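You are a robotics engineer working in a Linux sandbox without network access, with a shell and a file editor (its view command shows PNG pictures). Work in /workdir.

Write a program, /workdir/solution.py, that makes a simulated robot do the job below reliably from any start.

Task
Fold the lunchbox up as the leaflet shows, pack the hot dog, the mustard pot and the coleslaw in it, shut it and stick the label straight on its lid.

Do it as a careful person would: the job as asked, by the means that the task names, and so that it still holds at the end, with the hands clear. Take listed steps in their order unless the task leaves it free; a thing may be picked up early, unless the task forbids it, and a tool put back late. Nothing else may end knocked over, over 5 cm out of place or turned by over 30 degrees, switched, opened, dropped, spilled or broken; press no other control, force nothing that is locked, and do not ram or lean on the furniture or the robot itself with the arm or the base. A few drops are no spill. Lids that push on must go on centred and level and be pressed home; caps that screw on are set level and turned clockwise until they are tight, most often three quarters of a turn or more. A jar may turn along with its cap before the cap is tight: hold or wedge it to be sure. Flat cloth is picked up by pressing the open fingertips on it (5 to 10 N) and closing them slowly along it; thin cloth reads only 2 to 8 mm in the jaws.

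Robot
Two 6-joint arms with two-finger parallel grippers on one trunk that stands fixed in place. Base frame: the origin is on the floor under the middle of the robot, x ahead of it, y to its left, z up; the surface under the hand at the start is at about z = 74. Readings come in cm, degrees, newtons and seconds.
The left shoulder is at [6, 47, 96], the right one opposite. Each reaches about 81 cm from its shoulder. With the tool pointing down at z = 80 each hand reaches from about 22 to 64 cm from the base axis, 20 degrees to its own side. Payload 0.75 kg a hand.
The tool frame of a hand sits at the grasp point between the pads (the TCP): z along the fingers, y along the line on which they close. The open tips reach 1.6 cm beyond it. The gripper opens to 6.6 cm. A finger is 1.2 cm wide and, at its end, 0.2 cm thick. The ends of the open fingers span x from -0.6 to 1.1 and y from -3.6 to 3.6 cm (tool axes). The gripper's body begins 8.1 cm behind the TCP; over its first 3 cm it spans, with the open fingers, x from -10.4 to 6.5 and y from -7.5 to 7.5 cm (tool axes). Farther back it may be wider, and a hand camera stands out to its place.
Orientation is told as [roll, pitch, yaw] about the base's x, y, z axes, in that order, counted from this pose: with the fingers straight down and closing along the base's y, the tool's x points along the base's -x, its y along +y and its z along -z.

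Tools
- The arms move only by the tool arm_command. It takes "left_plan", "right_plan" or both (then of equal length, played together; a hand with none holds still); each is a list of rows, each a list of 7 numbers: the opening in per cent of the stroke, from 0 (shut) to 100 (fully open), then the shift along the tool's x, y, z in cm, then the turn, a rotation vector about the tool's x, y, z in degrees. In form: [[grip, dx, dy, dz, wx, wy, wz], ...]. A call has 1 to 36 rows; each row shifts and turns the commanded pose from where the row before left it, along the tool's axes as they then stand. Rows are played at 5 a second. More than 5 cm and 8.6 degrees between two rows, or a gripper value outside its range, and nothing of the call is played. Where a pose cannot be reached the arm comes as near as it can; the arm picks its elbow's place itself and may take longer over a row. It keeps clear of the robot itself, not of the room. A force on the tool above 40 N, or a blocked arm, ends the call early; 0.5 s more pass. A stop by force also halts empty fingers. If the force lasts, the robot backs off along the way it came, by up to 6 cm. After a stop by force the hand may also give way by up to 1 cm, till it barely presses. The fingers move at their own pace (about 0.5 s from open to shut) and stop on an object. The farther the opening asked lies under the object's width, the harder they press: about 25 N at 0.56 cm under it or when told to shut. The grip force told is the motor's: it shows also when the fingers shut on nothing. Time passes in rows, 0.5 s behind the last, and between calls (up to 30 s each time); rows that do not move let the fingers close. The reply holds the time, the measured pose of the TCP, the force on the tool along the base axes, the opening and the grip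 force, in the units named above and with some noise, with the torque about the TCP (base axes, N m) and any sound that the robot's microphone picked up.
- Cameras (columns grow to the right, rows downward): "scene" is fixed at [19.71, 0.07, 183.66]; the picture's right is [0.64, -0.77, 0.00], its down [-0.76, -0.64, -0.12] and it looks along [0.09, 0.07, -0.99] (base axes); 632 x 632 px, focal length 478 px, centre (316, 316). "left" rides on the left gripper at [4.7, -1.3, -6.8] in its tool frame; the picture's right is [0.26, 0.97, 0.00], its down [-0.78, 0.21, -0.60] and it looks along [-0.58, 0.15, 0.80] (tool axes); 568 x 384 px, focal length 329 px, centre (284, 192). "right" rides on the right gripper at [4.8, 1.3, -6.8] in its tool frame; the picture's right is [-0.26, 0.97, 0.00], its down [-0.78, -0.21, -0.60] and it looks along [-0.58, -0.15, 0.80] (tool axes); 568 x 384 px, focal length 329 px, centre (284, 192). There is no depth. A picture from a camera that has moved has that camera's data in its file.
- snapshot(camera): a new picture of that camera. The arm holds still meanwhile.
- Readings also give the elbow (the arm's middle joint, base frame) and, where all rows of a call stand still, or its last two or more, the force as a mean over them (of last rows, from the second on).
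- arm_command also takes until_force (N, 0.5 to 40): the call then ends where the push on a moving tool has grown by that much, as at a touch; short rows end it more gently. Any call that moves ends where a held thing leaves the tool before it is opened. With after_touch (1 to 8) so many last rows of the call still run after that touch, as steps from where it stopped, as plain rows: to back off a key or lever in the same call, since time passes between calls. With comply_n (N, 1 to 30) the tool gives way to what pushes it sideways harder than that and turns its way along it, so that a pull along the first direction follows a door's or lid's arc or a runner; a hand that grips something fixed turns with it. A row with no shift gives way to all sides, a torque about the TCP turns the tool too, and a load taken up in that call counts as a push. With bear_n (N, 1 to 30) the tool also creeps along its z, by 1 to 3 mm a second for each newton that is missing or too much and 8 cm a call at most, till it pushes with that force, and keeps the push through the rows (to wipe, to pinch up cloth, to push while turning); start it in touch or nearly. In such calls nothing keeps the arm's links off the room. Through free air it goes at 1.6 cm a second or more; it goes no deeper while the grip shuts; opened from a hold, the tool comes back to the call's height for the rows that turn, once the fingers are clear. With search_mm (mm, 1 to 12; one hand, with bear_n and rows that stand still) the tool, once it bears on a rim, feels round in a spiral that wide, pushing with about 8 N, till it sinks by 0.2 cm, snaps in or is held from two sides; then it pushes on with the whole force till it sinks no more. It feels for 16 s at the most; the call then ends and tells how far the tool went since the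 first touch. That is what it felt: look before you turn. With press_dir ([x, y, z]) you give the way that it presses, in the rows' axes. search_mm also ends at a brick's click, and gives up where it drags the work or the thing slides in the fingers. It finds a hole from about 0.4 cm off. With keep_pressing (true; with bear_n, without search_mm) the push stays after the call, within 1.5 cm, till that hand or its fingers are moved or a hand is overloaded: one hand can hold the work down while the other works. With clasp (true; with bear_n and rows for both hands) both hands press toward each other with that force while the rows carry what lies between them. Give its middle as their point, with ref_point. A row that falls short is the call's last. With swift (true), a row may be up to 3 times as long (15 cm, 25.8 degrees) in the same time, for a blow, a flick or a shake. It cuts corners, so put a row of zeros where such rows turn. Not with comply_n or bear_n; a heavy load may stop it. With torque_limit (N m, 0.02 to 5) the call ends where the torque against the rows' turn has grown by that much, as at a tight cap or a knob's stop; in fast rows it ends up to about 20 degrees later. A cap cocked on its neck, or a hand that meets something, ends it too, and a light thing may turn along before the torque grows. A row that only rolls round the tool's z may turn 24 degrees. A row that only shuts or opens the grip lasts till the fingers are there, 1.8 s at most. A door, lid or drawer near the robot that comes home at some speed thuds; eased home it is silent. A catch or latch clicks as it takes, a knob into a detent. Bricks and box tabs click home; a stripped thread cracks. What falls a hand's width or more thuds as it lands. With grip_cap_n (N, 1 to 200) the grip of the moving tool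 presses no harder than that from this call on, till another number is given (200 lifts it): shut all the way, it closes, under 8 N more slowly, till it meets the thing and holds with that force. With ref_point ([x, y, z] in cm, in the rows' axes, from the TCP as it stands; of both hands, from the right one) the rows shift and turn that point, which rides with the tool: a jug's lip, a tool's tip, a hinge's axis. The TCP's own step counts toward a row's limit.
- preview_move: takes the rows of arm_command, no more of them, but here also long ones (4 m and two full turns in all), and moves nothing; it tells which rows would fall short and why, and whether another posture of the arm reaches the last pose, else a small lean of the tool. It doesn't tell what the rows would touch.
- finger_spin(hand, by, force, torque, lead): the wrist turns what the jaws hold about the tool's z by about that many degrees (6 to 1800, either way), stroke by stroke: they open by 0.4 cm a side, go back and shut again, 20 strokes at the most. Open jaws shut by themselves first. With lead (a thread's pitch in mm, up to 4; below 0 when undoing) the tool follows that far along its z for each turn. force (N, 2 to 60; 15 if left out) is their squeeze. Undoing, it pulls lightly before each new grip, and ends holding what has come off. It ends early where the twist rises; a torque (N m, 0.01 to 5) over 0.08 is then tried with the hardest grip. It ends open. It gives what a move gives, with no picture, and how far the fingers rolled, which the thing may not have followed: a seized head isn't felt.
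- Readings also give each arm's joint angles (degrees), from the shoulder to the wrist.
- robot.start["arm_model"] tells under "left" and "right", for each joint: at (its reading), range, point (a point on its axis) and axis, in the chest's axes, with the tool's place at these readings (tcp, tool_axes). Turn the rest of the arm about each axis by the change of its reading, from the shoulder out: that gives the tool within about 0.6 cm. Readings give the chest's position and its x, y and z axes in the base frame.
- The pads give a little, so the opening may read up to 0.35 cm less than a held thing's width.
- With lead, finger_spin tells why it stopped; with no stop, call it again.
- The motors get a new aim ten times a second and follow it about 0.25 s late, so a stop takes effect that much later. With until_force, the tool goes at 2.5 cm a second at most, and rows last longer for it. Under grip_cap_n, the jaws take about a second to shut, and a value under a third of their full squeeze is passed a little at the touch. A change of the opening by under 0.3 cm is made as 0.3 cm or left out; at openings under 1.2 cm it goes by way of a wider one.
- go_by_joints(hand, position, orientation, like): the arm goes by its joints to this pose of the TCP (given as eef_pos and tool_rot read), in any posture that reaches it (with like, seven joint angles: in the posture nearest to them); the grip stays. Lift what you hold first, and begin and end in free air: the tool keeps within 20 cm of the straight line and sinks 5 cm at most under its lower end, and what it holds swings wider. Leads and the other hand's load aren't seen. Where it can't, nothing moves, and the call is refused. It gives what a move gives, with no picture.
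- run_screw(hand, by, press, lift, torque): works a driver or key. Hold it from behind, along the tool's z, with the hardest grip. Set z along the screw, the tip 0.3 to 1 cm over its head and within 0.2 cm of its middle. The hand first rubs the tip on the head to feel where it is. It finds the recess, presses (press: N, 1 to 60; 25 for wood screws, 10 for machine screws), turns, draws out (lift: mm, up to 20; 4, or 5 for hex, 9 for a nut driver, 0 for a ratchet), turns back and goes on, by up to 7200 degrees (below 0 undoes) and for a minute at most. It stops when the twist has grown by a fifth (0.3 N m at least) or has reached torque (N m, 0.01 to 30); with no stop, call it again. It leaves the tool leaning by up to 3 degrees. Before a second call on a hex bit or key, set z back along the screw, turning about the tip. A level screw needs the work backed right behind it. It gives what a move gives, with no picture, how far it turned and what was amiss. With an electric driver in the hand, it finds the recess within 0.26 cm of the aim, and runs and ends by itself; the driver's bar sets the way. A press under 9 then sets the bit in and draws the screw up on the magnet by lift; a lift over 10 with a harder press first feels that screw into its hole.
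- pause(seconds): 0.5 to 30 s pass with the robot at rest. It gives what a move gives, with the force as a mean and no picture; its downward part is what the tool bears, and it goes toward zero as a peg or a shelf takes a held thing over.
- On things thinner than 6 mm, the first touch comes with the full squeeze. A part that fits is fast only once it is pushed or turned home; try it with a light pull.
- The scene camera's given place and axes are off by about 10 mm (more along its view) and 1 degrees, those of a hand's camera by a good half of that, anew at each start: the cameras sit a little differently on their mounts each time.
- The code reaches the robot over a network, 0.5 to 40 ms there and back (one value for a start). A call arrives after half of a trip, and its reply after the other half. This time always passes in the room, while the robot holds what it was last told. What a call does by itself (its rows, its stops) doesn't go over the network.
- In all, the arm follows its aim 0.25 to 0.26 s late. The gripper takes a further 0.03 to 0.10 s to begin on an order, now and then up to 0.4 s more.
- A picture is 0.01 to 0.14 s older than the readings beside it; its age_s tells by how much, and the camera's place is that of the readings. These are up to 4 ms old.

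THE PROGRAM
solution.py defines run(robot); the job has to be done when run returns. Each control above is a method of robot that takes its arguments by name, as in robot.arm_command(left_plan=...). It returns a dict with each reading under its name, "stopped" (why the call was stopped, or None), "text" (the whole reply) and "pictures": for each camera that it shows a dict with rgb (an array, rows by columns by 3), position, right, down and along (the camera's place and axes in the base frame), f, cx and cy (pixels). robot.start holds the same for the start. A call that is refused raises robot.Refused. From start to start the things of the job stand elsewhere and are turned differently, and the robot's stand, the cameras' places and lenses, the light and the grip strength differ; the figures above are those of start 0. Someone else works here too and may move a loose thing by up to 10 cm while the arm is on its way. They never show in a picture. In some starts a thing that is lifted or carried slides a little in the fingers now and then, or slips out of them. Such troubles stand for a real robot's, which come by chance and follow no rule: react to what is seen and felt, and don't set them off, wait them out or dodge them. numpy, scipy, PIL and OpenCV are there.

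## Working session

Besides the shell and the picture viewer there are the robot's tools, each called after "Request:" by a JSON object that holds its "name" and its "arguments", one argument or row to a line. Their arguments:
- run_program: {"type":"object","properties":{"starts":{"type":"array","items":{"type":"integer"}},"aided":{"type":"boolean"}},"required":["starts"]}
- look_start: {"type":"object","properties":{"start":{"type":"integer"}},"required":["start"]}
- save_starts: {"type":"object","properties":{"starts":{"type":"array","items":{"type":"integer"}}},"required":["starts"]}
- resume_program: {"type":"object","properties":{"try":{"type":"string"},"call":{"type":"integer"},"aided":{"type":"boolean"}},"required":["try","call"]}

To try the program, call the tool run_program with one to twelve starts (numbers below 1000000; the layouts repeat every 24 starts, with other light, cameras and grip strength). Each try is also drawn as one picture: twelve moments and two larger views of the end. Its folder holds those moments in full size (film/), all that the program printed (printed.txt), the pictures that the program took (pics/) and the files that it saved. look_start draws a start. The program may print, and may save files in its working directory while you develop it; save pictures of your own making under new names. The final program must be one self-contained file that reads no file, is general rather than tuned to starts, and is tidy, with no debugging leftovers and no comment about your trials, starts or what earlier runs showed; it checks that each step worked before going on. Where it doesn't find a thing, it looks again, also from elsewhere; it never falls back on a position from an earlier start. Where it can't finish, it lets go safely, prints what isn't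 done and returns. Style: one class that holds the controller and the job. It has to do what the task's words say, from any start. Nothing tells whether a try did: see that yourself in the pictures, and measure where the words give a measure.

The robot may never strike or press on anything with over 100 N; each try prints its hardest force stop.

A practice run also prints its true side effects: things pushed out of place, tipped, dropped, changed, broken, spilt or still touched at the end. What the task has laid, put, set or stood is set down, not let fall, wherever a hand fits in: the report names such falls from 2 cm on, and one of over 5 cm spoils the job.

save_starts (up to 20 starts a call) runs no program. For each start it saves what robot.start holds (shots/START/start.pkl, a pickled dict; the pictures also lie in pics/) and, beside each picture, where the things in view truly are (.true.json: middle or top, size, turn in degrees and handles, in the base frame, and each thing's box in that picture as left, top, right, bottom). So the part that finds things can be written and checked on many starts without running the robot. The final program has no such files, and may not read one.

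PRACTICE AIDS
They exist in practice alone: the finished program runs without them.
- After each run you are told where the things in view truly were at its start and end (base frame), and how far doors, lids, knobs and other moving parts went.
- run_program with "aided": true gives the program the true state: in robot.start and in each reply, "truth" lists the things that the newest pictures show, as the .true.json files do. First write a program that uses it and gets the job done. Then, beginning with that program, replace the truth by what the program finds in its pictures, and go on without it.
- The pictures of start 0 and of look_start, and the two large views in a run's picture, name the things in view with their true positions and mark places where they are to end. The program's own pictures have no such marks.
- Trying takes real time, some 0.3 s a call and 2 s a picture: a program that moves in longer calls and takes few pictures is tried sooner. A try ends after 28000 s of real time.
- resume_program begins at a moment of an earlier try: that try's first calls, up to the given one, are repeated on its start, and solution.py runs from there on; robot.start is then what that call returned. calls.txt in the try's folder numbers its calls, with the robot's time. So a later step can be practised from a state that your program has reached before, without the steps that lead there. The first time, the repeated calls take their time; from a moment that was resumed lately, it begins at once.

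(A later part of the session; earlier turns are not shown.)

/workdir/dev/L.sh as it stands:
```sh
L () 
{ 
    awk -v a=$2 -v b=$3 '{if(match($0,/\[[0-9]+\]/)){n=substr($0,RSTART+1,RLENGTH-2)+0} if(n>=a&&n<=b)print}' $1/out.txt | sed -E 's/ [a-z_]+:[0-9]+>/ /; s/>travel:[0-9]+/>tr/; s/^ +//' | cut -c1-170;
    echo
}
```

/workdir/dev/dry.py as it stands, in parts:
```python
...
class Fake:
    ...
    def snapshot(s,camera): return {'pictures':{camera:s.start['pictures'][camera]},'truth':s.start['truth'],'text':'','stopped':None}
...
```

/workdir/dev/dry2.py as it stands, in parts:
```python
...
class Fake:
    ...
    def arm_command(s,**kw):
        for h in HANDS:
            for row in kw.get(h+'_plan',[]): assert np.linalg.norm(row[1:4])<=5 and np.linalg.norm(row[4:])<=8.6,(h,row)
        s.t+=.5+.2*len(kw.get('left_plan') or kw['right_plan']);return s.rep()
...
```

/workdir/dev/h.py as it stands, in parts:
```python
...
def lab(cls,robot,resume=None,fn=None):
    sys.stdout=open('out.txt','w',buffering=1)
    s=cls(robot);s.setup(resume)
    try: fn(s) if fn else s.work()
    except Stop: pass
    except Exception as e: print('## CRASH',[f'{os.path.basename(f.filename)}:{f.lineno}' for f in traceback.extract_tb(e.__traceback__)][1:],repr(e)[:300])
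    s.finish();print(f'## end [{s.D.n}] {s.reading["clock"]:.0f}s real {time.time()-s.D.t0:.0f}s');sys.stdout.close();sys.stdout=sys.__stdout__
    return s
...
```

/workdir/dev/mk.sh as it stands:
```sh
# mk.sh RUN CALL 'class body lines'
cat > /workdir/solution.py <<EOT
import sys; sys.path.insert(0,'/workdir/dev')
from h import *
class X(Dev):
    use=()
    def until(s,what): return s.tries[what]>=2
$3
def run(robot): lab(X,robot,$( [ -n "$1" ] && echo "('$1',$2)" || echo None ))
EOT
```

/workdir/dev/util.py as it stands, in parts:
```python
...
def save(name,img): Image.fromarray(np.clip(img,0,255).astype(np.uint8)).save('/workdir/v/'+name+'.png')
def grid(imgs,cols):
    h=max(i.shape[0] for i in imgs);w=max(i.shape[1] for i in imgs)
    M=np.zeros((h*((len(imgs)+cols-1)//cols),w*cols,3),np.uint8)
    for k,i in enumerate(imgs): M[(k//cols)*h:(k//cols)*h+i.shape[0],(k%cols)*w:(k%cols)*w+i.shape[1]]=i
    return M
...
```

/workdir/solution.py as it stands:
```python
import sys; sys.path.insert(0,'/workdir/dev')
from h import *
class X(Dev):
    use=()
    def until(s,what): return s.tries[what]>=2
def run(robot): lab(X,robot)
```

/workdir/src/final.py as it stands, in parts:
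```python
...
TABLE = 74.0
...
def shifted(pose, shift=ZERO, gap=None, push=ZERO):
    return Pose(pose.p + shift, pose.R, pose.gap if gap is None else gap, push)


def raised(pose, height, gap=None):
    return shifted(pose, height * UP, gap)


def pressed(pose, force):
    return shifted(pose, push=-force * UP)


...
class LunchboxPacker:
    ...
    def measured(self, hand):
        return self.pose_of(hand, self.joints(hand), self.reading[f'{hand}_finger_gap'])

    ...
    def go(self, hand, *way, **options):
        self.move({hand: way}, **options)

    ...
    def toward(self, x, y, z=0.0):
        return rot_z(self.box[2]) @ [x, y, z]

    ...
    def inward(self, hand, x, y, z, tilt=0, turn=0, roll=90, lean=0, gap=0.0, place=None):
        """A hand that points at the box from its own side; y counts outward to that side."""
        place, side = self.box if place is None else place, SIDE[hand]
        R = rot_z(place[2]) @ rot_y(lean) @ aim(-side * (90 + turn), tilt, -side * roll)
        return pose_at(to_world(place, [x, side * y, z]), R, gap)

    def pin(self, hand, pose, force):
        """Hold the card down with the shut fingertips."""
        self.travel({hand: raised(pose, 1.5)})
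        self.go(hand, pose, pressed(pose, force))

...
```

```bash
cd /workdir/runs; . ../dev/L.sh; L 098_start10 92 124; L 098_start6 104 119; L 098_start2 122 135;  L 098_start5 110 139; grep -n "" ../src/final.py | sed -n '1258,1300p' | cut -c1-60
```

```text
* fit[92] q0.40 true(30.3 6.3 3.1) err(0.0 -0.0 -0.2) 
## [92] 114s raise the back wall
[93] 117.5 take_wing:1239>lift_wing:1222>pin:1039>tr R(20.1 -5.0 1.8) e(1 -0 1) F(-15 -13 4) g0.00
[94] 119.0 take_wing:1239>lift_wing:1222>pin:1040 R(20.2 -4.9 0.2) e(2 1 -1) F(13 10 24) g0.00
[95] 121.7 take_wing:1239>lift_wing:1225>pry:1202>tr L(20.1 12.0 3.8) e(1 -0 0) F(-12 4 3) g6.60
[96] 122.8 take_wing:1239>lift_wing:1225>pry:1203 L(20.0 12.2 0.4) e(0 2 2) F(3 -1 11) g6.60
[97] 125.5 take_wing:1239>lift_wing:1225>pry:1207 L(20.0 10.2 4.5) e(-0 -6 3) F(-1 1 -6) g3.80
[98] 126.5 take_wing:1239>lift_wing:1226 L(20.0 12.9 4.6) e(0 -1 -0) F(14 -7 -4) g6.58
[99] 127.8 take_wing:1239>lift_wing:1227 L(13.0 13.0 5.7) e(0 0 1) F(10 -7 -3) g6.58
* fit[101] q0.35 true(30.3 6.3 3.3) err(0.1 0.0 -0.4) lW=5
[102] 129.3 take_wing:1239>lift_wing:1225>pry:1202>tr L(20.0 12.0 3.7) e(0 0 -0) F(-11 6 2) g6.58
[103] 130.4 take_wing:1239>lift_wing:1225>pry:1203 L(20.0 12.1 0.4) e(-0 1 2) F(0 1 13) g6.58
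[104] 133.1 take_wing:1239>lift_wing:1225>pry:1207 L(20.1 10.4 4.2) e(1 -3 1) F(-2 3 -7) g3.82
[105] 134.0 take_wing:1239>lift_wing:1226 L(20.1 12.8 4.5) e(1 -0 0) F(14 -7 -4) g6.60
[106] 135.4 take_wing:1239>lift_wing:1227 L(12.9 12.8 5.6) e(-1 -1 0) F(11 -7 -4) g6.60
* fit[108] q0.36 true(30.3 6.3 3.1) err(0.2 -0.2 0.1) lW=23
[109] 137.7 take_wing:1239>lift_wing:1230 R(20.0 -4.9 0.2) e(2 1 -1) F(-8 -6 14) g0.00
[110] 145.4 take_wing:1244>tr L(21.1 15.1 5.7) e(1 -0 -0) F(-12 1 4) g3.90
[111] 149.1 take_wing:1245 L(20.7 10.4 1.2) e(4 2 2) F(-0 3 8) g0.18
[112] 150.4 take_wing:1247>pinch:1043>grip:491 L(20.7 10.4 1.2) e(4 2 2) F(-1 2 8) g0.18
[113] 154.6 fold_back:1256 R(-2.9 -11.8 0.3) e(1 2 0) F(-1 -2 18) g0.00
[114] 162.3 fold_back:1258 L(14.5 10.8 11.9) e(5 3 2) F(-6 4 6) g0.18
[115] 163.2 fold_back:1258 L(15.8 10.8 11.0) e(5 3 3) F(-7 3 6) g0.18
[116] 165.9 fold_back:1261 L(27.1 9.2 10.8) e(2 1 0) F(-15 3 7) g0.19 R(5.7 -11.1 0.2) e(-6 3 -1) F(-10 -5 16) g0.00
* fit[118] q0.16 true(40.1 7.0 -3.2) err(0.3 -0.0 -0.0) 
[119] 170.4 set_back_crease:1287 L(2.3 11.0 13.9) e(6 5 7) F(8 6 -2) g0.18 R(-2.7 -11.7 0.2) e(-4 3 -1) F(-10 -7 24) g0.00
[120] 172.3 set_back_crease:1288 R(-2.1 -13.2 5.4) e(2 -12 -19) F(8 1 -13) g0.00
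[121] 176.4 set_back_crease:1289 L(-4.0 10.9 9.2) e(2 4 1) F(-3 12 8) g0.19 R(7.0 -9.8 3.1) e(42 -38 -6) F(21 -12 -7) g0.00
[122] 178.2 set_back_crease:1292 L(-5.5 11.1 6.8) e(5 6 5) F(-0 15 12) g0.20 R(5.1 -9.5 1.3) e(29 -35 -15) F(6 -19 -1) g0.00
[124] 200.3 set_back_crease:1294 R(4.6 -10.4 2.8) e(76 86 -92) F(-11 -8 4) g0.00
!! stopped in row 6 (right hand): the force on the tool passed its limit at 40 N (the readings are from after the stop); the commanded pose is now the measured one
While trying to raise the back wall: stopped in row 6 (right hand): the force on the tool passed its limit at 40 N (the readings are from after the stop); the commanded p
## [124] 200s raise the back wall

[104] 143.3 take_wing:1239>lift_wing:1230 R(19.9 -4.9 0.0) e(1 1 -2) F(0 1 14) g0.00
[105] 150.5 take_wing:1244>tr L(21.1 15.3 5.5) e(1 1 -3) F(-16 1 3) g4.10
[106] 154.2 take_wing:1245 L(20.6 10.6 1.2) e(3 4 3) F(2 3 9) g0.22
[107] 155.6 take_wing:1247>pinch:1043>grip:491 L(20.6 10.6 1.2) e(3 4 3) F(2 2 8) g0.22
[108] 159.7 fold_back:1256 R(-2.9 -11.7 0.2) e(1 3 -1) F(0 -3 15) g0.00
[109] 167.4 fold_back:1258 L(14.5 11.0 11.8) e(5 5 1) F(-9 5 7) g0.22
[110] 168.3 fold_back:1258 L(15.8 11.0 10.8) e(5 5 0) F(-9 4 8) g0.22
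[111] 171.2 fold_back:1261 L(26.3 10.6 10.6) e(1 2 -2) F(-18 3 6) g0.22 R(6.5 -11.2 0.2) e(-8 5 -1) F(-13 -6 18) g0.00
* fit[113] q0.16 true(40.2 7.5 -5.0) err(0.1 0.0 -0.1) 
[114] 175.6 set_back_crease:1287 L(2.1 10.8 13.7) e(4 3 5) F(10 3 -5) g0.22 R(-2.5 -12.1 0.1) e(-7 5 -1) F(-8 -2 22) g0.00
[115] 177.5 set_back_crease:1288 R(-1.7 -13.4 5.9) e(1 -9 -14) F(8 0 -12) g0.00
[116] 181.6 set_back_crease:1289 L(-4.1 11.0 9.1) e(1 5 -0) F(-2 13 7) g0.23 R(7.6 -9.6 3.0) e(47 -36 -7) F(24 -11 -8) g0.00
[117] 183.3 set_back_crease:1292 L(-5.8 11.0 6.7) e(2 5 4) F(2 14 12) g0.24 R(5.5 -9.5 0.9) e(33 -35 -20) F(12 -16 1) g0.00
[119] 205.4 set_back_crease:1294 R(4.8 -10.1 1.6) e(78 89 -104) F(-9 -7 2) g0.00
!! stopped in row 6 (right hand): the force on the tool passed its limit at 40 N (the readings are from after the stop); the commanded pose is now the measured one
While trying to raise the back wall: stopped in row 6 (right hand): the force on the tool passed its limit at 40 N (the readings are from after the stop); the commanded p
## [119] 205s raise the back wall

[122] 171.4 take_wing:1245 L(20.6 10.8 1.4) e(3 6 4) F(3 4 10) g0.19
[123] 172.7 take_wing:1247>pinch:1043>grip:491 L(20.6 10.8 1.4) e(3 6 4) F(3 3 10) g0.19
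[124] 177.1 fold_back:1256 R(-2.8 -12.0 0.4) e(2 0 1) F(1 -2 19) g0.00
[125] 184.8 fold_back:1258 L(14.4 11.0 11.9) e(4 5 2) F(-8 3 6) g0.19
[126] 185.8 fold_back:1258 L(15.7 11.0 11.0) e(4 5 2) F(-9 3 6) g0.19
[127] 188.6 fold_back:1261 L(26.0 11.3 10.9) e(0 5 1) F(-18 4 5) g0.19 R(6.9 -11.3 0.4) e(-8 4 1) F(-10 -3 18) g0.00
* fit[129] q0.23 true(40.4 7.2 -3.9) err(0.2 -0.0 -0.6) 
[130] 193.0 set_back_crease:1287 L(2.1 11.0 13.6) e(5 5 4) F(11 3 -3) g0.19 R(-2.9 -11.9 0.3) e(-7 4 1) F(-12 -7 24) g0.00
[131] 195.1 set_back_crease:1288 R(-2.2 -13.3 5.7) e(0 -11 -16) F(7 2 -12) g0.00
[132] 199.2 set_back_crease:1289 L(-4.2 11.0 9.3) e(-1 5 1) F(-2 12 8) g0.23 R(7.1 -9.5 3.3) e(42 -35 -3) F(20 -12 -6) g0.00
[133] 200.9 set_back_crease:1292 L(-5.8 11.0 6.8) e(2 5 5) F(0 13 11) g0.23 R(5.2 -9.3 1.5) e(30 -33 -14) F(12 -16 2) g0.00
[135] 224.1 set_back_crease:1294 R(1.5 -13.3 9.4) e(45 57 -26) F(-10 -7 2) g0.00
!! stopped in row 11 (right hand): the force on the tool passed its limit at 40 N (the readings are from after the stop); the commanded pose is now the measured one
While trying to raise the back wall: stopped in row 11 (right hand): the force on the tool passed its limit at 40 N (the readings are from after the stop); the commanded 
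## [135] 224s raise the back wall

[110] 151.9 take_wing:1244>tr L(21.0 15.3 5.6) e(-0 1 -1) F(-14 2 3) g4.18
[111] 155.7 take_wing:1245 L(20.7 10.7 1.2) e(5 5 2) F(5 3 7) g0.20
[112] 157.0 take_wing:1247>pinch:1043>grip:491 L(20.7 10.7 1.2) e(5 5 2) F(4 3 8) g0.20
[113] 161.4 fold_back:1256 R(-3.0 -11.7 0.4) e(0 3 1) F(-2 -4 19) g0.00
[114] 169.2 fold_back:1258 L(14.5 11.0 11.9) e(5 5 2) F(-8 6 7) g0.22
[115] 170.1 fold_back:1258 L(15.8 11.0 10.9) e(5 5 2) F(-8 4 7) g0.22
[116] 172.8 fold_back:1261 L(27.2 9.9 10.6) e(1 3 -2) F(-18 3 6) g0.20 R(6.4 -10.8 0.3) e(-8 5 1) F(-12 -8 19) g0.00
* fit[118] q0.21 true(40.3 6.8 -4.9) err(0.0 0.2 -0.0) 
[119] 177.4 set_back_crease:1287 L(2.3 11.0 13.8) e(6 5 6) F(10 6 -2) g0.20 R(-2.6 -11.6 0.4) e(-7 4 1) F(-11 -6 25) g0.00
[120] 179.4 set_back_crease:1288 R(-1.9 -12.2 7.1) e(0 -1 -2) F(7 7 -8) g0.00
[121] 183.8 set_back_crease:1289 L(-4.1 10.4 9.3) e(0 -1 2) F(3 -1 6) g0.22 R(2.9 -5.8 4.3) e(1 2 7) F(15 11 -5) g0.00
[122] 185.9 set_back_crease:1292 L(-5.8 10.4 6.7) e(2 -1 5) F(7 -3 5) g0.25 R(2.4 -5.8 3.7) e(2 2 8) F(8 6 13) g0.00
[124] 210.0 set_back_crease:1294 R(-3.0 -19.0 12.0) e(0 0 0) F(8 7 -5) g0.00
[125] 214.2 set_back_crease:1295 L(6.5 10.5 14.2) e(0 0 2) F(-11 1 6) g0.20
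[126] 215.9 grip:491 R(-3.2 -19.1 12.1) e(-2 -1 1) F(4 3 -5) g6.60
* fit[128] q0.15 true(39.5 6.9 -12.5) err(0.2 0.5 1.1) lBE~-26(+26) rBE~-26(+26)
[129] 220.8 break_front_crease:1300>pin:1039>tr R(-8.6 -0.1 1.8) e(-1 -1 0) F(-8 -19 3) g0.00
[130] 222.4 break_front_crease:1300>pin:1040 R(-8.6 0.3 0.4) e(-1 3 1) F(-6 -15 21) g0.00
[131] 226.3 break_front_crease:1302 L(-7.2 10.9 20.5) e(3 4 -2) F(14 4 -7) g0.20
[132] 227.7 break_front_crease:1303 L(-0.6 10.8 18.7) e(1 3 -1) F(-10 4 3) g0.20
[133] 229.6 break_front_crease:1304 R(-7.9 -2.8 5.3) e(-0 1 0) F(6 18 -5) g0.00
[134] 231.6 break_front_crease:1306 L(6.3 10.6 14.2) e(-0 1 2) F(-11 2 6) g0.20
[135] 233.3 fold_back:1276 L(6.3 18.2 15.6) e(-1 -0 -0) F(11 -1 -6) g4.98
[136] 237.4 survey:931>tr L(-5.8 12.8 26.0) e(-0 0 -0) F(11 -3 1) g6.60 R(-5.9 -12.7 26.0) e(1 0 0) F(7 8 -1) g6.60
* fit[139] q0.38 true(39.5 7.2 -12.2) err(-0.1 0.1 0.4) Lid=1 lW=11 rBE=-26 rW=0 B=88 F=22
## [139] 237s raise the front wall

1258:        self.go('left', *(self.at_wing(angle, np.interp
1259:                          for angle in np.linspace(back
1260:        way = np.linspace(self.box, place, 6)
1261:        self.move({'left': [self.at_wing(50, place=step
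1262:                   'right': [pressed(self.on_side(step)
1263:        self.box = place
1264:        self.angles.update({'back': 48, 'lid': 3, 'left
1265:        self.glance('right')
1266:        if needs_setting:
1267:            self.set_back_crease()
1268:        else:
1269:            self.go('left', *(self.at_wing(angle, -3) f
1270:            self.go('right', *(raised(self.goal['right'
1271:        self.angles.update({'back': 88, 'lid': 0, 'left
1272:        self.grip('right', STROKE)
1273:        self.glance('right')
1274:        if needs_breaking:
1275:            self.break_front_crease(place)
1276:        self.go('left', shifted(self.at_wing(90), gap=5
1277:        self.doubt('left back ear', 'right back ear')
1278:        self.survey()
1279:
1280:    def set_back_crease(self):
1281:        """Card keeps about six tenths of a fold, so la
1282:        def behind(angle, y, off):
1283:            return self.inward('right', 6.4 + 5 * cos(a
1284:                               .15 + 5 * sin(angle) - o
1285:
1286:        pin = self.goal['right']
1287:        self.move({'left': [self.at_wing(angle) for ang
1288:        self.go('right', raised(pin, 0), raised(pin, 7)
1289:        self.move({'left': [self.at_wing(angle, -3) for
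1290:                   'right': [self.inward('right', -3, 1
1291:                             behind(140, 6, .4)]})
1292:        self.move({'left': [self.at_wing(154, -3)], 'ri
1293:        self.call('pause', seconds=20)
1294:        self.go('right', behind(149, 6, 3), behind(140,
1295:        self.go('left', *(self.at_wing(angle, -3) for a
1296:
1297:    def break_front_crease(self, place):
1298:        """Hold the front wall flat on the table and ti
1299:        pin = self.inward('right', -8.5, 0, .25, 16, -4
1300:        self.pin('right', pin, 18)
```

```bash
cd /workdir/dev; sh mk.sh 098_start6 87 "    watch=('set_back_crease',);cams=('scene','right');shown=2;every=2
    def call(s,name,**k):
        if name=='pause': raise Stop
        return super().call(name,**k)"
```

```text
(no output)
```

Request:
{"name": "resume_program", "arguments": {
  "try": "098_start6",
  "call": 87,
  "aided": true
}}

```text
start 6: the program ran to its end; ended at 186 s after 47 calls; force stops 0; side effects: lunch box left dust is still touched; lunch box right side is still touched; lunch box right dust is still touched; lunch box right inner is still touched; lunch box left inner is still touched; picture: runs/099_start6/film.png
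truly, at the start (base frame, cm): lunchbox middle [30.9, 14.9, 74.2], turned -94.0 degrees; hot dog middle [38.7, 40.9, 76.0], turned -126.0 degrees; lunchbox inside top [31.3, 14.9, 74.3], turned -94.0 degrees; mustard pot middle [52.1, 29.2, 75.5], turned 105.0 degrees; coleslaw middle [53.6, 40.9, 75.7], turned 58.0 degrees; label middle [33.7, -33.0, 81.5], turned -98.0 degrees; lunchbox right outer wall middle [30.1, 1.4, 74.2], turned to 0.0 degrees (shut 90.0, open 0.0); lunchbox right wall top middle [29.9, -2.0, 74.2], turned to -0.0 degrees (shut 90.0, open 0.0); lunchbox right front ear middle [20.7, 2.7, 74.2], turned to -0.0 degrees (shut 90.0, open 0.0); lunchbox right inner wall middle [29.7, -5.5, 74.2], turned to -0.0 degrees (shut 90.0, open 0.0); lunchbox right back ear middle [39.5, 1.5, 74.1], turned to 0.0 degrees (shut 90.0, open 0.0); lunchbox front wall middle [21.4, 15.5, 74.2], turned to -0.0 degrees (shut 90.0, open 0.0); lunchbox back wall middle [40.4, 14.3, 74.2], turned to 0.0 degrees (shut 90.0, open 0.0); lunchbox right lid wing middle [49.2, 2.2, 74.2], turned to 0.0 degrees (shut 90.0, open 0.0); lunchbox lid middle [49.8, 13.8, 74.2], turned to -0.0 degrees (shut 90.0, open 0.0); lunchbox left inner wall middle [32.1, 35.3, 74.2], turned to -0.0 degrees (shut 90.0, open 0.0)
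truly, at the end (base frame, cm): lunchbox middle [44.6, 10.2, 74.6], turned -73.0 degrees; hot dog middle [36.2, 46.3, 75.8], turned -180.0 degrees; lunchbox inside top [45.0, 10.3, 74.7], turned -73.0 degrees; mustard pot middle [50.2, 46.5, 75.3], turned 108.0 degrees; coleslaw middle [57.8, 46.6, 75.7], turned 58.0 degrees; label middle [33.7, -33.0, 81.5], turned -98.0 degrees; lunchbox left lid wing middle [36.8, 20.1, 80.4], turned to -11.6 degrees (shut 90.0, open 0.0); lunchbox right outer wall middle [48.6, -2.6, 75.8], turned to 12.5 degrees (shut 90.0, open 0.0); lunchbox right wall top middle [49.6, -5.8, 76.7], turned to -4.0 degrees (shut 90.0, open 0.0); lunchbox right lid wing middle [43.7, -1.8, 81.6], turned to -18.3 degrees (shut 90.0, open 0.0); lunchbox right back ear middle [52.6, -0.5, 77.6], turned to -17.9 degrees (shut 90.0, open 0.0); lunchbox right inner wall middle [50.6, -9.1, 77.2], turned to -3.7 degrees (shut 90.0, open 0.0); lunchbox right front ear middle [39.5, -4.9, 75.2], turned to 1.0 degrees (shut 90.0, open 0.0); lunchbox left front ear middle [31.9, 19.7, 74.5], turned to 8.3 degrees (shut 90.0, open 0.0); lunchbox left outer wall middle [40.7, 23.1, 74.1], turned to 2.5 degrees (shut 90.0, open 0.0); lunchbox left wall top middle [39.6, 26.4, 74.2], turned to -0.4 degrees (shut 90.0, open 0.0)
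truly, parts that move: lunchbox right outer wall turns from 90 (shut) to 0 (open) degrees: 0 at the start, -17.5 to 12.5 on the way, 12.5 at the end; lunchbox right wall top turns from 90 (shut) to 0 (open) degrees: -0 at the start, -4.8 to 0.7 on the way, -4 at the end; lunchbox right front ear turns from 90 (shut) to 0 (open) degrees: -0 at the start, -0 to 1.4 on the way, 1 at the end; lunchbox right inner wall turns from 90 (shut) to 0 (open) degrees: -0 at the start, -4.3 to -0 on the way, -3.7 at the end; lunchbox right back ear turns from 90 (shut) to 0 (open) degrees: 0 at the start, -17.9 to 1.4 on the way, -17.9 at the end; lunchbox front wall turns from 90 (shut) to 0 (open) degrees: -0 at the start, -0 to 0.1 on the way, 0.1 at the end; lunchbox back wall turns from 90 (shut) to 0 (open) degrees: 0 at the start, 0 to 66.6 on the way, 66.6 at the end; lunchbox right lid wing turns from 90 (shut) to 0 (open) degrees: 0 at the start, -18.3 to 0.3 on the way, -18.3 at the end
```

```bash
cd /workdir/runs; . ../dev/L.sh; L 099_start6 111 200
```

```text
[111] 170.8 fold_back:1261 L(26.1 10.6 10.5) e(-0 2 -3) F(-17 2 6) g0.22 R(6.6 -11.3 0.2) e(-8 5 -1) F(-12 -5 16) g0.00
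* fit[113] q0.17 true(40.3 7.5 -4.4) err(0.1 0.0 -0.1) 
[114] 172.8 set_back_crease:1287 L(11.3 10.7 13.3) e(2 2 1) F(16 -2 -8) g0.22 R(-2.6 -12.1 0.1) e(-6 5 -1) F(-5 2 18) g0.00
% 1287.0 0.0 0.0 0.4 B=66
[117] 174.8 set_back_crease:1287 L(6.6 10.7 14.2) e(2 2 2) F(14 -0 -6) g0.22 R(-2.6 -12.1 0.1) e(-6 5 -1) F(-7 0 18) g0.00
% 1287.2 0.0 0.0 0.3 Lid=6 B=86
[120] 176.6 set_back_crease:1287 L(2.0 10.8 13.4) e(4 3 2) F(10 1 -6) g0.22 R(-2.6 -12.1 0.1) e(-5 5 -1) F(-6 1 19) g0.00
% 1287.4 0.0 -0.0 0.4 B=104
[123] 178.6 set_back_crease:1288 R(-1.8 -13.4 5.7) e(2 -8 -16) F(6 1 -13) g0.00
% 1288.0 1.0 -1.7 -1.1 B=111 F=3
[126] 181.4 set_back_crease:1289 L(-3.9 9.5 10.3) e(3 -10 12) F(11 -18 11) g0.34 R(4.1 -15.1 8.9) e(-23 29 9) F(-19 12 4) g0.00
% 1289.0 2.3 -3.7 20.3 lO=24 lW=-27 rO=-18 B=127
[129] 183.7 set_back_crease:1289 L(-4.2 10.9 9.1) e(-0 4 0) F(-1 13 7) g0.23 R(7.3 -9.7 3.0) e(44 -37 -7) F(24 -10 -8) g0.00
% 1289.2 4.7 2.0 24.8 lFE=8 lO=8 lW=-22 rBE=-11 rO=9 rT=-5 rI=-4 B=139
[132] 185.6 set_back_crease:1292 L(-5.8 10.9 6.7) e(3 4 4) F(1 15 15) g0.24 R(5.8 -9.4 1.6) e(36 -34 -12) F(14 -16 3) g0.00
% 1292.0 4.0 2.5 21.4 lO=2 lW=-12 rBE=-18 rO=12 rW=-18 B=144
## end [134] 186s real 86s
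```

View /workdir/v/see.png

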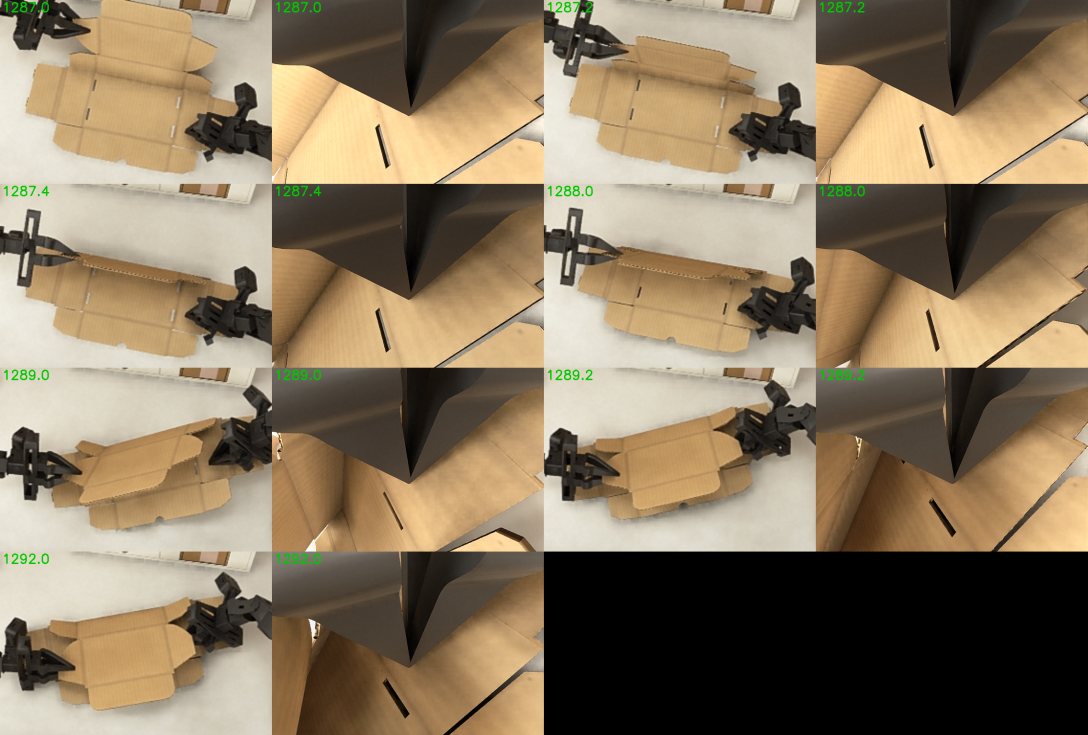

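```bash
cd /workdir; cat > solution.py <<'EOF'
import sys; sys.path.insert(0,'/workdir/dev')
from h import *
from util import save
def run(robot):
    ims=[]
    def see(t):
        r=robot.snapshot(camera='right');T={t['name']:t for t in r['truth']};w=T['lunchbox right outer wall'];print(t,r['right_eef_pos'],r['right_finger_gap'],r['right_grip_force'],r['right_force'],w['centre'],w['now']);ims.append(r['pictures']['right']['rgb'][::-1,::-1])
    see('start')
    for g in (10,20,40,80):
        r=robot.arm_command(right_plan=[[g,0,0,0,0,0,0]]*4);print(r['stopped']);see(g)
    r=robot.arm_command(right_plan=[[80,0,0,-1,0,0,0]]*3);print(r['stopped']);see('back')
    save('a',cv2.resize(grid(ims,3),None,fx=.6,fy=.6))
EOF
```

```text
(no output)
```

Request:
{"name": "resume_program", "arguments": {
  "try": "099_start6",
  "call": 125,
  "aided": true
}}

```text
start 6: the program crashed; ended at 179 s after 1 calls; force stops 0; side effects: lunch box left dust is still touched; lunch box right side is still touched; lunch box right inner is still touched; picture: runs/100_start6/film.png
truly, at the start (base frame, cm): lunchbox middle [30.9, 14.9, 74.2], turned -94.0 degrees; hot dog middle [38.7, 40.9, 76.0], turned -126.0 degrees; lunchbox inside top [31.3, 14.9, 74.3], turned -94.0 degrees; mustard pot middle [52.1, 29.2, 75.5], turned 105.0 degrees; coleslaw middle [53.6, 40.9, 75.7], turned 58.0 degrees; label middle [33.7, -33.0, 81.5], turned -98.0 degrees; lunchbox right outer wall middle [30.1, 1.4, 74.2], turned to 0.0 degrees (shut 90.0, open 0.0); lunchbox right wall top middle [29.9, -2.0, 74.2], turned to -0.0 degrees (shut 90.0, open 0.0); lunchbox right front ear middle [20.7, 2.7, 74.2], turned to -0.0 degrees (shut 90.0, open 0.0); lunchbox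 right inner wall middle [29.7, -5.5, 74.2], turned to -0.0 degrees (shut 90.0, open 0.0); lunchbox right back ear middle [39.5, 1.5, 74.1], turned to 0.0 degrees (shut 90.0, open 0.0); lunchbox front wall middle [21.4, 15.5, 74.2], turned to -0.0 degrees (shut 90.0, open 0.0); lunchbox back wall middle [40.4, 14.3, 74.2], turned to 0.0 degrees (shut 90.0, open 0.0); lunchbox right lid wing middle [49.2, 2.2, 74.2], turned to 0.0 degrees (shut 90.0, open 0.0); lunchbox lid middle [49.8, 13.8, 74.2], turned to -0.0 degrees (shut 90.0, open 0.0); lunchbox left inner wall middle [32.1, 35.3, 74.2], turned to -0.0 degrees (shut 90.0, open 0.0)
truly, at the end (base frame, cm): lunchbox middle [41.6, 6.0, 77.5], turned -95.0 degrees; hot dog middle [36.2, 46.3, 75.8], turned -180.0 degrees; lunchbox inside top [42.0, 6.0, 77.6], turned -95.0 degrees; mustard pot middle [50.2, 46.5, 75.3], turned 108.0 degrees; coleslaw middle [57.8, 46.6, 75.7], turned 58.0 degrees; label middle [33.7, -33.0, 81.5], turned -98.0 degrees; lunchbox left lid wing middle [44.3, 19.1, 86.6], turned to 1.0 degrees (shut 90.0, open 0.0); lunchbox right outer wall middle [40.4, -7.3, 79.8], turned to 0.9 degrees (shut 90.0, open 0.0); lunchbox right wall top middle [40.1, -10.7, 80.5], turned to -2.3 degrees (shut 90.0, open 0.0); lunchbox right front ear middle [31.1, -5.7, 80.3], turned to 1.0 degrees (shut 90.0, open 0.0); lunchbox right inner wall middle [39.8, -14.1, 80.9], turned to -1.9 degrees (shut 90.0, open 0.0); lunchbox right back ear middle [45.8, -6.7, 82.1], turned to 0.6 degrees (shut 90.0, open 0.0); lunchbox right lid wing middle [42.3, -3.6, 90.6], turned to 0.2 degrees (shut 90.0, open 0.0); lunchbox left back ear middle [48.1, 18.5, 77.7], turned to -0.2 degrees (shut 90.0, open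 0.0); lunchbox left outer wall middle [42.9, 19.2, 75.2], turned to 1.3 degrees (shut 90.0, open 0.0); lunchbox lid middle [43.4, 7.7, 88.5], turned to 2.9 degrees (shut 90.0, open 0.0)
truly, parts that move: lunchbox right outer wall turns from 90 (shut) to 0 (open) degrees: 0 at the start, 0 to 1.4 on the way, 0.9 at the end; lunchbox right wall top turns from 90 (shut) to 0 (open) degrees: -0 at the start, -2.3 to 0.7 on the way, -2.3 at the end; lunchbox right front ear turns from 90 (shut) to 0 (open) degrees: -0 at the start, -0 to 1.4 on the way, 1 at the end; lunchbox right inner wall turns from 90 (shut) to 0 (open) degrees: -0 at the start, -1.9 to -0 on the way, -1.9 at the end; lunchbox right back ear turns from 90 (shut) to 0 (open) degrees: 0 at the start, 0 to 1.4 on the way, 0.6 at the end; lunchbox front wall turns from 90 (shut) to 0 (open) degrees: -0 at the start, -0 to 0.1 on the way, 0.1 at the end; lunchbox back wall turns from 90 (shut) to 0 (open) degrees: 0 at the start, 0 to 0 on the way, -0 at the end; lunchbox right lid wing turns from 90 (shut) to 0 (open) degrees: 0 at the start, 0 to 0.3 on the way, 0.2 at the end
Traceback (most recent call last):
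  File "solution.py", line 8, in run
    see('start')
    ~~~^^^^^^^^^
  File "solution.py", line 7, in see
    r=robot.snapshot(camera='right');T={t['name']:t for t in r['truth']};w=T['lunchbox right outer wall'];print(t,r['right_eef_pos'],r['right_finger_gap'],r['right_grip_force'],r['right_force'],w['centre'],w['now']);ims.append(r['pictures']['right']['rgb'][::-1,::-1])
                                                                                                                  ~^^^^^^^^^^^^^^^^^
KeyError: 'right_eef_pos'
```

View /workdir/v/a.png

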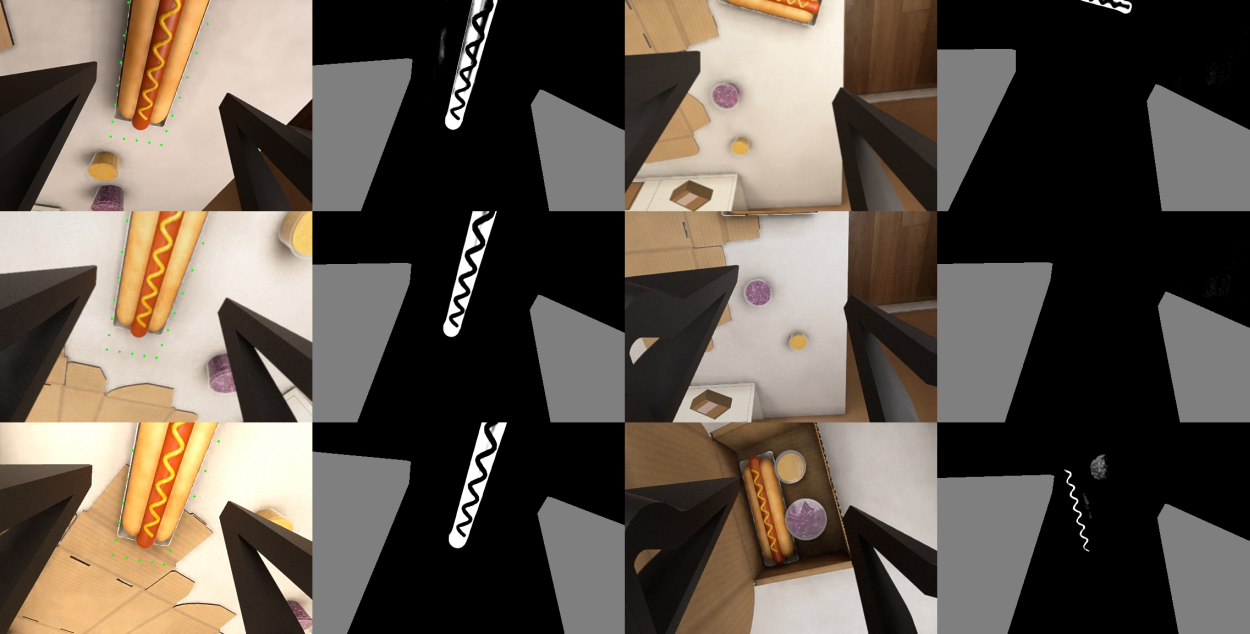

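```bash
cd /workdir; cat > solution.py <<'EOF'
import sys; sys.path.insert(0,'/workdir/dev')
from h import *
from util import save
def run(robot):
    ims=[]
    def see(t,q):
        r=robot.snapshot(camera='right');T={t['name']:t for t in r['truth']};w=T.get('lunchbox right outer wall',{});print(t,q['right_eef_pos'],q['right_finger_gap'],q['right_grip_force'],q['right_force'],w.get('centre'),q['stopped']);ims.append(r['pictures']['right']['rgb'][::-1,::-1])
    for g in (0,10,20,40,80):
        r=robot.arm_command(right_plan=[[g,0,0,0,0,0,0]]*4);see(g,r)
    r=robot.arm_command(right_plan=[[80,0,0,-1,0,0,0]]*3);see('back',r)
    save('a',cv2.resize(grid(ims,3),None,fx=.6,fy=.6))
EOF
```

```text
(no output)
```

Request:
{"name": "resume_program", "arguments": {
  "try": "099_start6",
  "call": 125,
  "aided": true
}}

```text
start 6: the program ran to its end; ended at 187 s after 12 calls; force stops 0; side effects: lunch box left dust is still touched; lunch box right side is still touched; picture: runs/101_start6/film.png
truly, at the start (base frame, cm): lunchbox middle [30.9, 14.9, 74.2], turned -94.0 degrees; hot dog middle [38.7, 40.9, 76.0], turned -126.0 degrees; lunchbox inside top [31.3, 14.9, 74.3], turned -94.0 degrees; mustard pot middle [52.1, 29.2, 75.5], turned 105.0 degrees; coleslaw middle [53.6, 40.9, 75.7], turned 58.0 degrees; label middle [33.7, -33.0, 81.5], turned -98.0 degrees; lunchbox right outer wall middle [30.1, 1.4, 74.2], turned to 0.0 degrees (shut 90.0, open 0.0); lunchbox right wall top middle [29.9, -2.0, 74.2], turned to -0.0 degrees (shut 90.0, open 0.0); lunchbox right front ear middle [20.7, 2.7, 74.2], turned to -0.0 degrees (shut 90.0, open 0.0); lunchbox right inner wall middle [29.7, -5.5, 74.2], turned to -0.0 degrees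 (shut 90.0, open 0.0); lunchbox right back ear middle [39.5, 1.5, 74.1], turned to 0.0 degrees (shut 90.0, open 0.0); lunchbox front wall middle [21.4, 15.5, 74.2], turned to -0.0 degrees (shut 90.0, open 0.0); lunchbox back wall middle [40.4, 14.3, 74.2], turned to 0.0 degrees (shut 90.0, open 0.0); lunchbox right lid wing middle [49.2, 2.2, 74.2], turned to 0.0 degrees (shut 90.0, open 0.0); lunchbox lid middle [49.8, 13.8, 74.2], turned to -0.0 degrees (shut 90.0, open 0.0); lunchbox left inner wall middle [32.1, 35.3, 74.2], turned to -0.0 degrees (shut 90.0, open 0.0)
truly, at the end (base frame, cm): lunchbox middle [40.1, 3.5, 78.7], turned -94.0 degrees; hot dog middle [36.2, 46.3, 75.8], turned -180.0 degrees; lunchbox inside top [40.5, 3.5, 78.9], turned -94.0 degrees; mustard pot middle [50.2, 46.5, 75.3], turned 108.0 degrees; coleslaw middle [57.8, 46.6, 75.7], turned 58.0 degrees; label middle [33.7, -33.0, 81.5], turned -98.0 degrees; lunchbox left lid wing middle [43.3, 17.8, 87.0], turned to -5.6 degrees (shut 90.0, open 0.0); lunchbox right outer wall middle [39.2, -9.4, 82.4], turned to -3.3 degrees (shut 90.0, open 0.0); lunchbox right wall top middle [39.0, -12.8, 83.2], turned to -1.5 degrees (shut 90.0, open 0.0); lunchbox right front ear middle [29.9, -8.1, 82.4], turned to 1.0 degrees (shut 90.0, open 0.0); lunchbox right back ear middle [44.7, -8.3, 85.1], turned to 0.3 degrees (shut 90.0, open 0.0); lunchbox right inner wall middle [38.8, -16.2, 83.8], turned to -1.5 degrees (shut 90.0, open 0.0); lunchbox right lid wing middle [41.7, -4.3, 93.4], turned to 0.2 degrees (shut 90.0, open 0.0); lunchbox left back ear middle [46.4, 16.3, 77.8], turned to -0.9 degrees (shut 90.0, open 0.0); lunchbox lid middle [42.5, 6.7, 90.0], turned to 2.9 degrees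 (shut 90.0, open 0.0); lunchbox left outer wall middle [40.9, 16.5, 75.0], turned to 1.9 degrees (shut 90.0, open 0.0)
truly, parts that move: lunchbox right outer wall turns from 90 (shut) to 0 (open) degrees: 0 at the start, -3.3 to 1.3 on the way, -3.3 at the end; lunchbox right wall top turns from 90 (shut) to 0 (open) degrees: -0 at the start, -2.6 to -0 on the way, -1.5 at the end; lunchbox right front ear turns from 90 (shut) to 0 (open) degrees: -0 at the start, -0 to 1 on the way, 1 at the end; lunchbox right inner wall turns from 90 (shut) to 0 (open) degrees: -0 at the start, -2.3 to -0 on the way, -1.5 at the end; lunchbox right back ear turns from 90 (shut) to 0 (open) degrees: 0 at the start, 0 to 0.6 on the way, 0.3 at the end; lunchbox front wall turns from 90 (shut) to 0 (open) degrees: -0 at the start, -0 to -0 on the way, -0 at the end; lunchbox back wall turns from 90 (shut) to 0 (open) degrees: 0 at the start, 0 to 0 on the way, 0 at the end; lunchbox right lid wing turns from 90 (shut) to 0 (open) degrees: 0 at the start, 0 to 0.2 on the way, 0.2 at the end
0 [37.61, -6.94, 81.01] 0.0 15.5 [6.8, 0.8, -11.9] [40.4, -7.3, 79.9] None
10 [37.55, -6.78, 81.34] 0.74 3.3 [6.4, 1.5, -11.1] [40.3, -7.4, 80.0] None
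20 [37.51, -6.67, 81.54] 1.48 2.3 [4.6, 2.2, -7.7] [40.2, -7.5, 79.9] None
40 [37.36, -6.5, 81.78] 2.75 1.4 [1.5, 0.6, -6.5] [40.0, -7.8, 79.8] None
80 [37.29, -6.15, 82.35] 5.21 0.0 [-0.1, 3.9, -4.5] [39.8, -8.3, 79.5] None
back [36.69, -7.44, 85.16] 5.1 0.0 [7.8, 17.1, -7.8] [39.2, -9.4, 82.4] None
```

View /workdir/v/a.png

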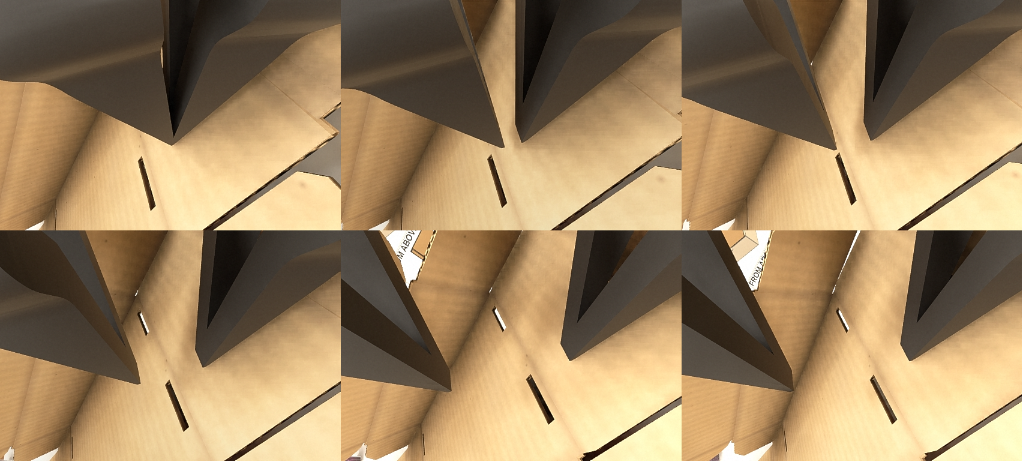

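```bash
cd /workdir; cat > solution.py <<'EOF'
import sys; sys.path.insert(0,'/workdir/dev')
from h import *
def fn(s):
    s.pin('left',s.inward('left',0,3,.25,15,0,0),20)
    def stuck():
        T={t['name']:t for t in s.robot.snapshot(camera='right')['truth']};return T['lunchbox right outer wall']['centre'][2]-74.15
    for tilt,roll,force,drag in ((45,0,16,1.5),(45,0,28,1.5),(20,90,16,1.5),(20,90,28,1.5),(45,90,16,0),(45,90,28,0),(60,90,16,1.5),(60,90,28,1.5),(45,90,8,1.5),(45,90,16,1.5),(45,90,16,-1.5),(45,90,28,1.5)):
        p=s.inward('right',-3,12.5,.25,tilt,-10,roll)
        try:
            s.pin('right',p,force);z=s.measured('right').p[2]-TABLE
            if drag: s.go('right',pressed(shifted(p,s.toward(drag,0)),force),pressed(p,force),speed=4)
            z2=s.measured('right').p[2]-TABLE
            s.go('right',p,raised(p,2.5),dwell=2);k=stuck();print('@@',tilt,roll,force,drag,f'z {z:.2f} {z2:.2f} lifted {k:.1f}')
            if k>.7:
                s.go('right',shifted(raised(p,2.5),-3*p.R[:,2]),dwell=2);print('@@ pull',stuck())
                if stuck()>.7: break
        except (RuntimeError,ValueError) as e: print('@@',tilt,roll,force,drag,str(e)[:70]);s.go('right',raised(p,2.5))
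def run(robot): lab(Dev,robot,('098_start6',87),fn);os.system('grep -E "@@|CRASH" out.txt')
EOF
```

```text
(no output)
```

Request:
{"name": "resume_program", "arguments": {
  "try": "098_start6",
  "call": 87,
  "aided": true
}}

```text
start 6: the program ran to its end; ended at 159 s after 26 calls; force stops 1, the hardest at 40 N; side effects: lunch box is still touched; lunch box front is still touched; lunch box right side is still touched; lunch box right inner is still touched; picture: runs/102_start6/film.png
truly, at the start (base frame, cm): lunchbox middle [30.9, 14.9, 74.2], turned -94.0 degrees; hot dog middle [38.7, 40.9, 76.0], turned -126.0 degrees; lunchbox inside top [31.3, 14.9, 74.3], turned -94.0 degrees; mustard pot middle [52.1, 29.2, 75.5], turned 105.0 degrees; coleslaw middle [53.6, 40.9, 75.7], turned 58.0 degrees; label middle [33.7, -33.0, 81.5], turned -98.0 degrees; lunchbox right outer wall middle [30.1, 1.4, 74.2], turned to 0.0 degrees (shut 90.0, open 0.0); lunchbox right wall top middle [29.9, -2.0, 74.2], turned to -0.0 degrees (shut 90.0, open 0.0); lunchbox right front ear middle [20.7, 2.7, 74.2], turned to -0.0 degrees (shut 90.0, open 0.0); lunchbox right inner wall middle [29.7, -5.5, 74.2], turned to -0.0 degrees (shut 90.0, open 0.0); lunchbox right back ear middle [39.5, 1.5, 74.1], turned to 0.0 degrees (shut 90.0, open 0.0); lunchbox front wall middle [21.4, 15.5, 74.2], turned to -0.0 degrees (shut 90.0, open 0.0); lunchbox back wall middle [40.4, 14.3, 74.2], turned to 0.0 degrees (shut 90.0, open 0.0); lunchbox right lid wing middle [49.2, 2.2, 74.2], turned to 0.0 degrees (shut 90.0, open 0.0); lunchbox lid middle [49.8, 13.8, 74.2], turned to -0.0 degrees (shut 90.0, open 0.0); lunchbox left inner wall middle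 [32.1, 35.3, 74.2], turned to -0.0 degrees (shut 90.0, open 0.0)
truly, at the end (base frame, cm): lunchbox middle [30.3, 5.0, 76.3], turned -92.0 degrees; hot dog middle [36.2, 46.3, 75.8], turned -180.0 degrees; lunchbox inside top [30.7, 5.1, 76.5], turned -92.0 degrees; mustard pot middle [50.2, 46.5, 75.3], turned 108.0 degrees; coleslaw middle [57.8, 46.6, 75.7], turned 58.0 degrees; label middle [33.7, -33.0, 81.5], turned -98.0 degrees; lunchbox right outer wall middle [30.0, -8.1, 79.3], turned to 3.7 degrees (shut 90.0, open 0.0); lunchbox right wall top middle [29.9, -11.5, 80.2], turned to -4.0 degrees (shut 90.0, open 0.0); lunchbox right front ear middle [20.6, -7.3, 79.0], turned to 0.0 degrees (shut 90.0, open 0.0); lunchbox right inner wall middle [29.8, -14.9, 80.7], turned to -3.6 degrees (shut 90.0, open 0.0); lunchbox left outer wall middle [30.7, 18.3, 74.2], turned to 11.9 degrees (shut 90.0, open 0.0); lunchbox back wall middle [39.9, 4.8, 76.4], turned to 2.3 degrees (shut 90.0, open 0.0); lunchbox front wall middle [20.8, 5.3, 76.3], turned to -0.0 degrees (shut 90.0, open 0.0); lunchbox right back ear middle [39.4, -7.8, 79.0], turned to 0.0 degrees (shut 90.0, open 0.0); lunchbox left back ear middle [40.1, 17.4, 74.3], turned to 11.1 degrees (shut 90.0, open 0.0); lunchbox left wall top middle [30.8, 21.8, 74.2], turned to 0.9 degrees (shut 90.0, open 0.0)
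truly, parts that move: lunchbox right outer wall turns from 90 (shut) to 0 (open) degrees: 0 at the start, 0 to 9.1 on the way, 3.7 at the end; lunchbox right wall top turns from 90 (shut) to 0 (open) degrees: -0 at the start, -4 to 0.4 on the way, -4 at the end; lunchbox right front ear turns from 90 (shut) to 0 (open) degrees: -0 at the start, -0 to -0 on the way, 0 at the end; lunchbox right inner wall turns from 90 (shut) to 0 (open) degrees: -0 at the start, -3.6 to -0 on the way, -3.6 at the end; lunchbox right back ear turns from 90 (shut) to 0 (open) degrees: 0 at the start, 0 to 0 on the way, 0 at the end; lunchbox front wall turns from 90 (shut) to 0 (open) degrees: -0 at the start, -0 to 0.1 on the way, -0 at the end; lunchbox back wall turns from 90 (shut) to 0 (open) degrees: 0 at the start, 0 to 2.3 on the way, 2.3 at the end; lunchbox right lid wing turns from 90 (shut) to 0 (open) degrees: 0 at the start, 0 to 0 on the way, 0 at the end
@@ 45 0 16 1.5 out of reach
@@ 45 0 28 1.5 out of reach
@@ 20 90 16 1.5 z 0.11 0.13 lifted -0.1
@@ 20 90 28 1.5 stopped in row 4 (right hand): the force on the tool passed its limit 
@@ 45 90 16 0 z 0.20 0.20 lifted -0.1
@@ 45 90 28 0 z 0.16 0.16 lifted 2.6
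@@ pull 5.1499999999999915
```

```bash
cd /workdir; cat > solution.py <<'EOF'
import sys; sys.path.insert(0,'/workdir/dev')
from h import *
def fn(s):
    s.pin('left',s.inward('left',3,-7,.25,35,0,90),16)
    def stuck():
        T={t['name']:t for t in s.robot.snapshot(camera='right')['truth']};return T['lunchbox right outer wall']['centre'][2]-74.15
    for tilt,roll,gap in ((45,90,0),(25,90,0),(8,90,0),(60,90,0),(35,45,0),(45,110,0),(45,75,0)):
      for force in (12,16,20,24,28):
        at=lambda t,z=.25:s.inward('right',3,13.5,z,t,-10,roll,gap=gap)
        p=at(tilt)
        try:
            s.pin('right',p,force);z=s.measured('right').p[2]-TABLE;F=s.reading['right_force']
            s.go('right',pressed(shifted(p,s.toward(.8,0)),force),pressed(p,force),speed=4)
            s.go('right',p,raised(p,1.8),dwell=2);k=stuck();print('@@',tilt,roll,force,f'z {z:.2f} F {F[2]} lifted {k:.1f}')
            if k>.5:
                for nm,w in (('flat',[at(72,2.5)]),('steep',[at(10,1.5)]),('pull',[at(45,4)]),('slide',[shifted(at(45,1),s.toward(5,0))])):
                    s.go('right',*w,raised(p,1.8),dwell=2);k=stuck();print('@@  ',nm,round(k,1))
                    if k<.5: break
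                else: return
                break
        except (RuntimeError,ValueError) as e: print('@@',tilt,roll,force,str(e)[:70]);s.go('right',raised(p,2.5));break
def run(robot): lab(Dev,robot,('098_start6',87),fn);os.system('grep -E "@@|CRASH" out.txt')
EOF
```

```text
(no output)
```

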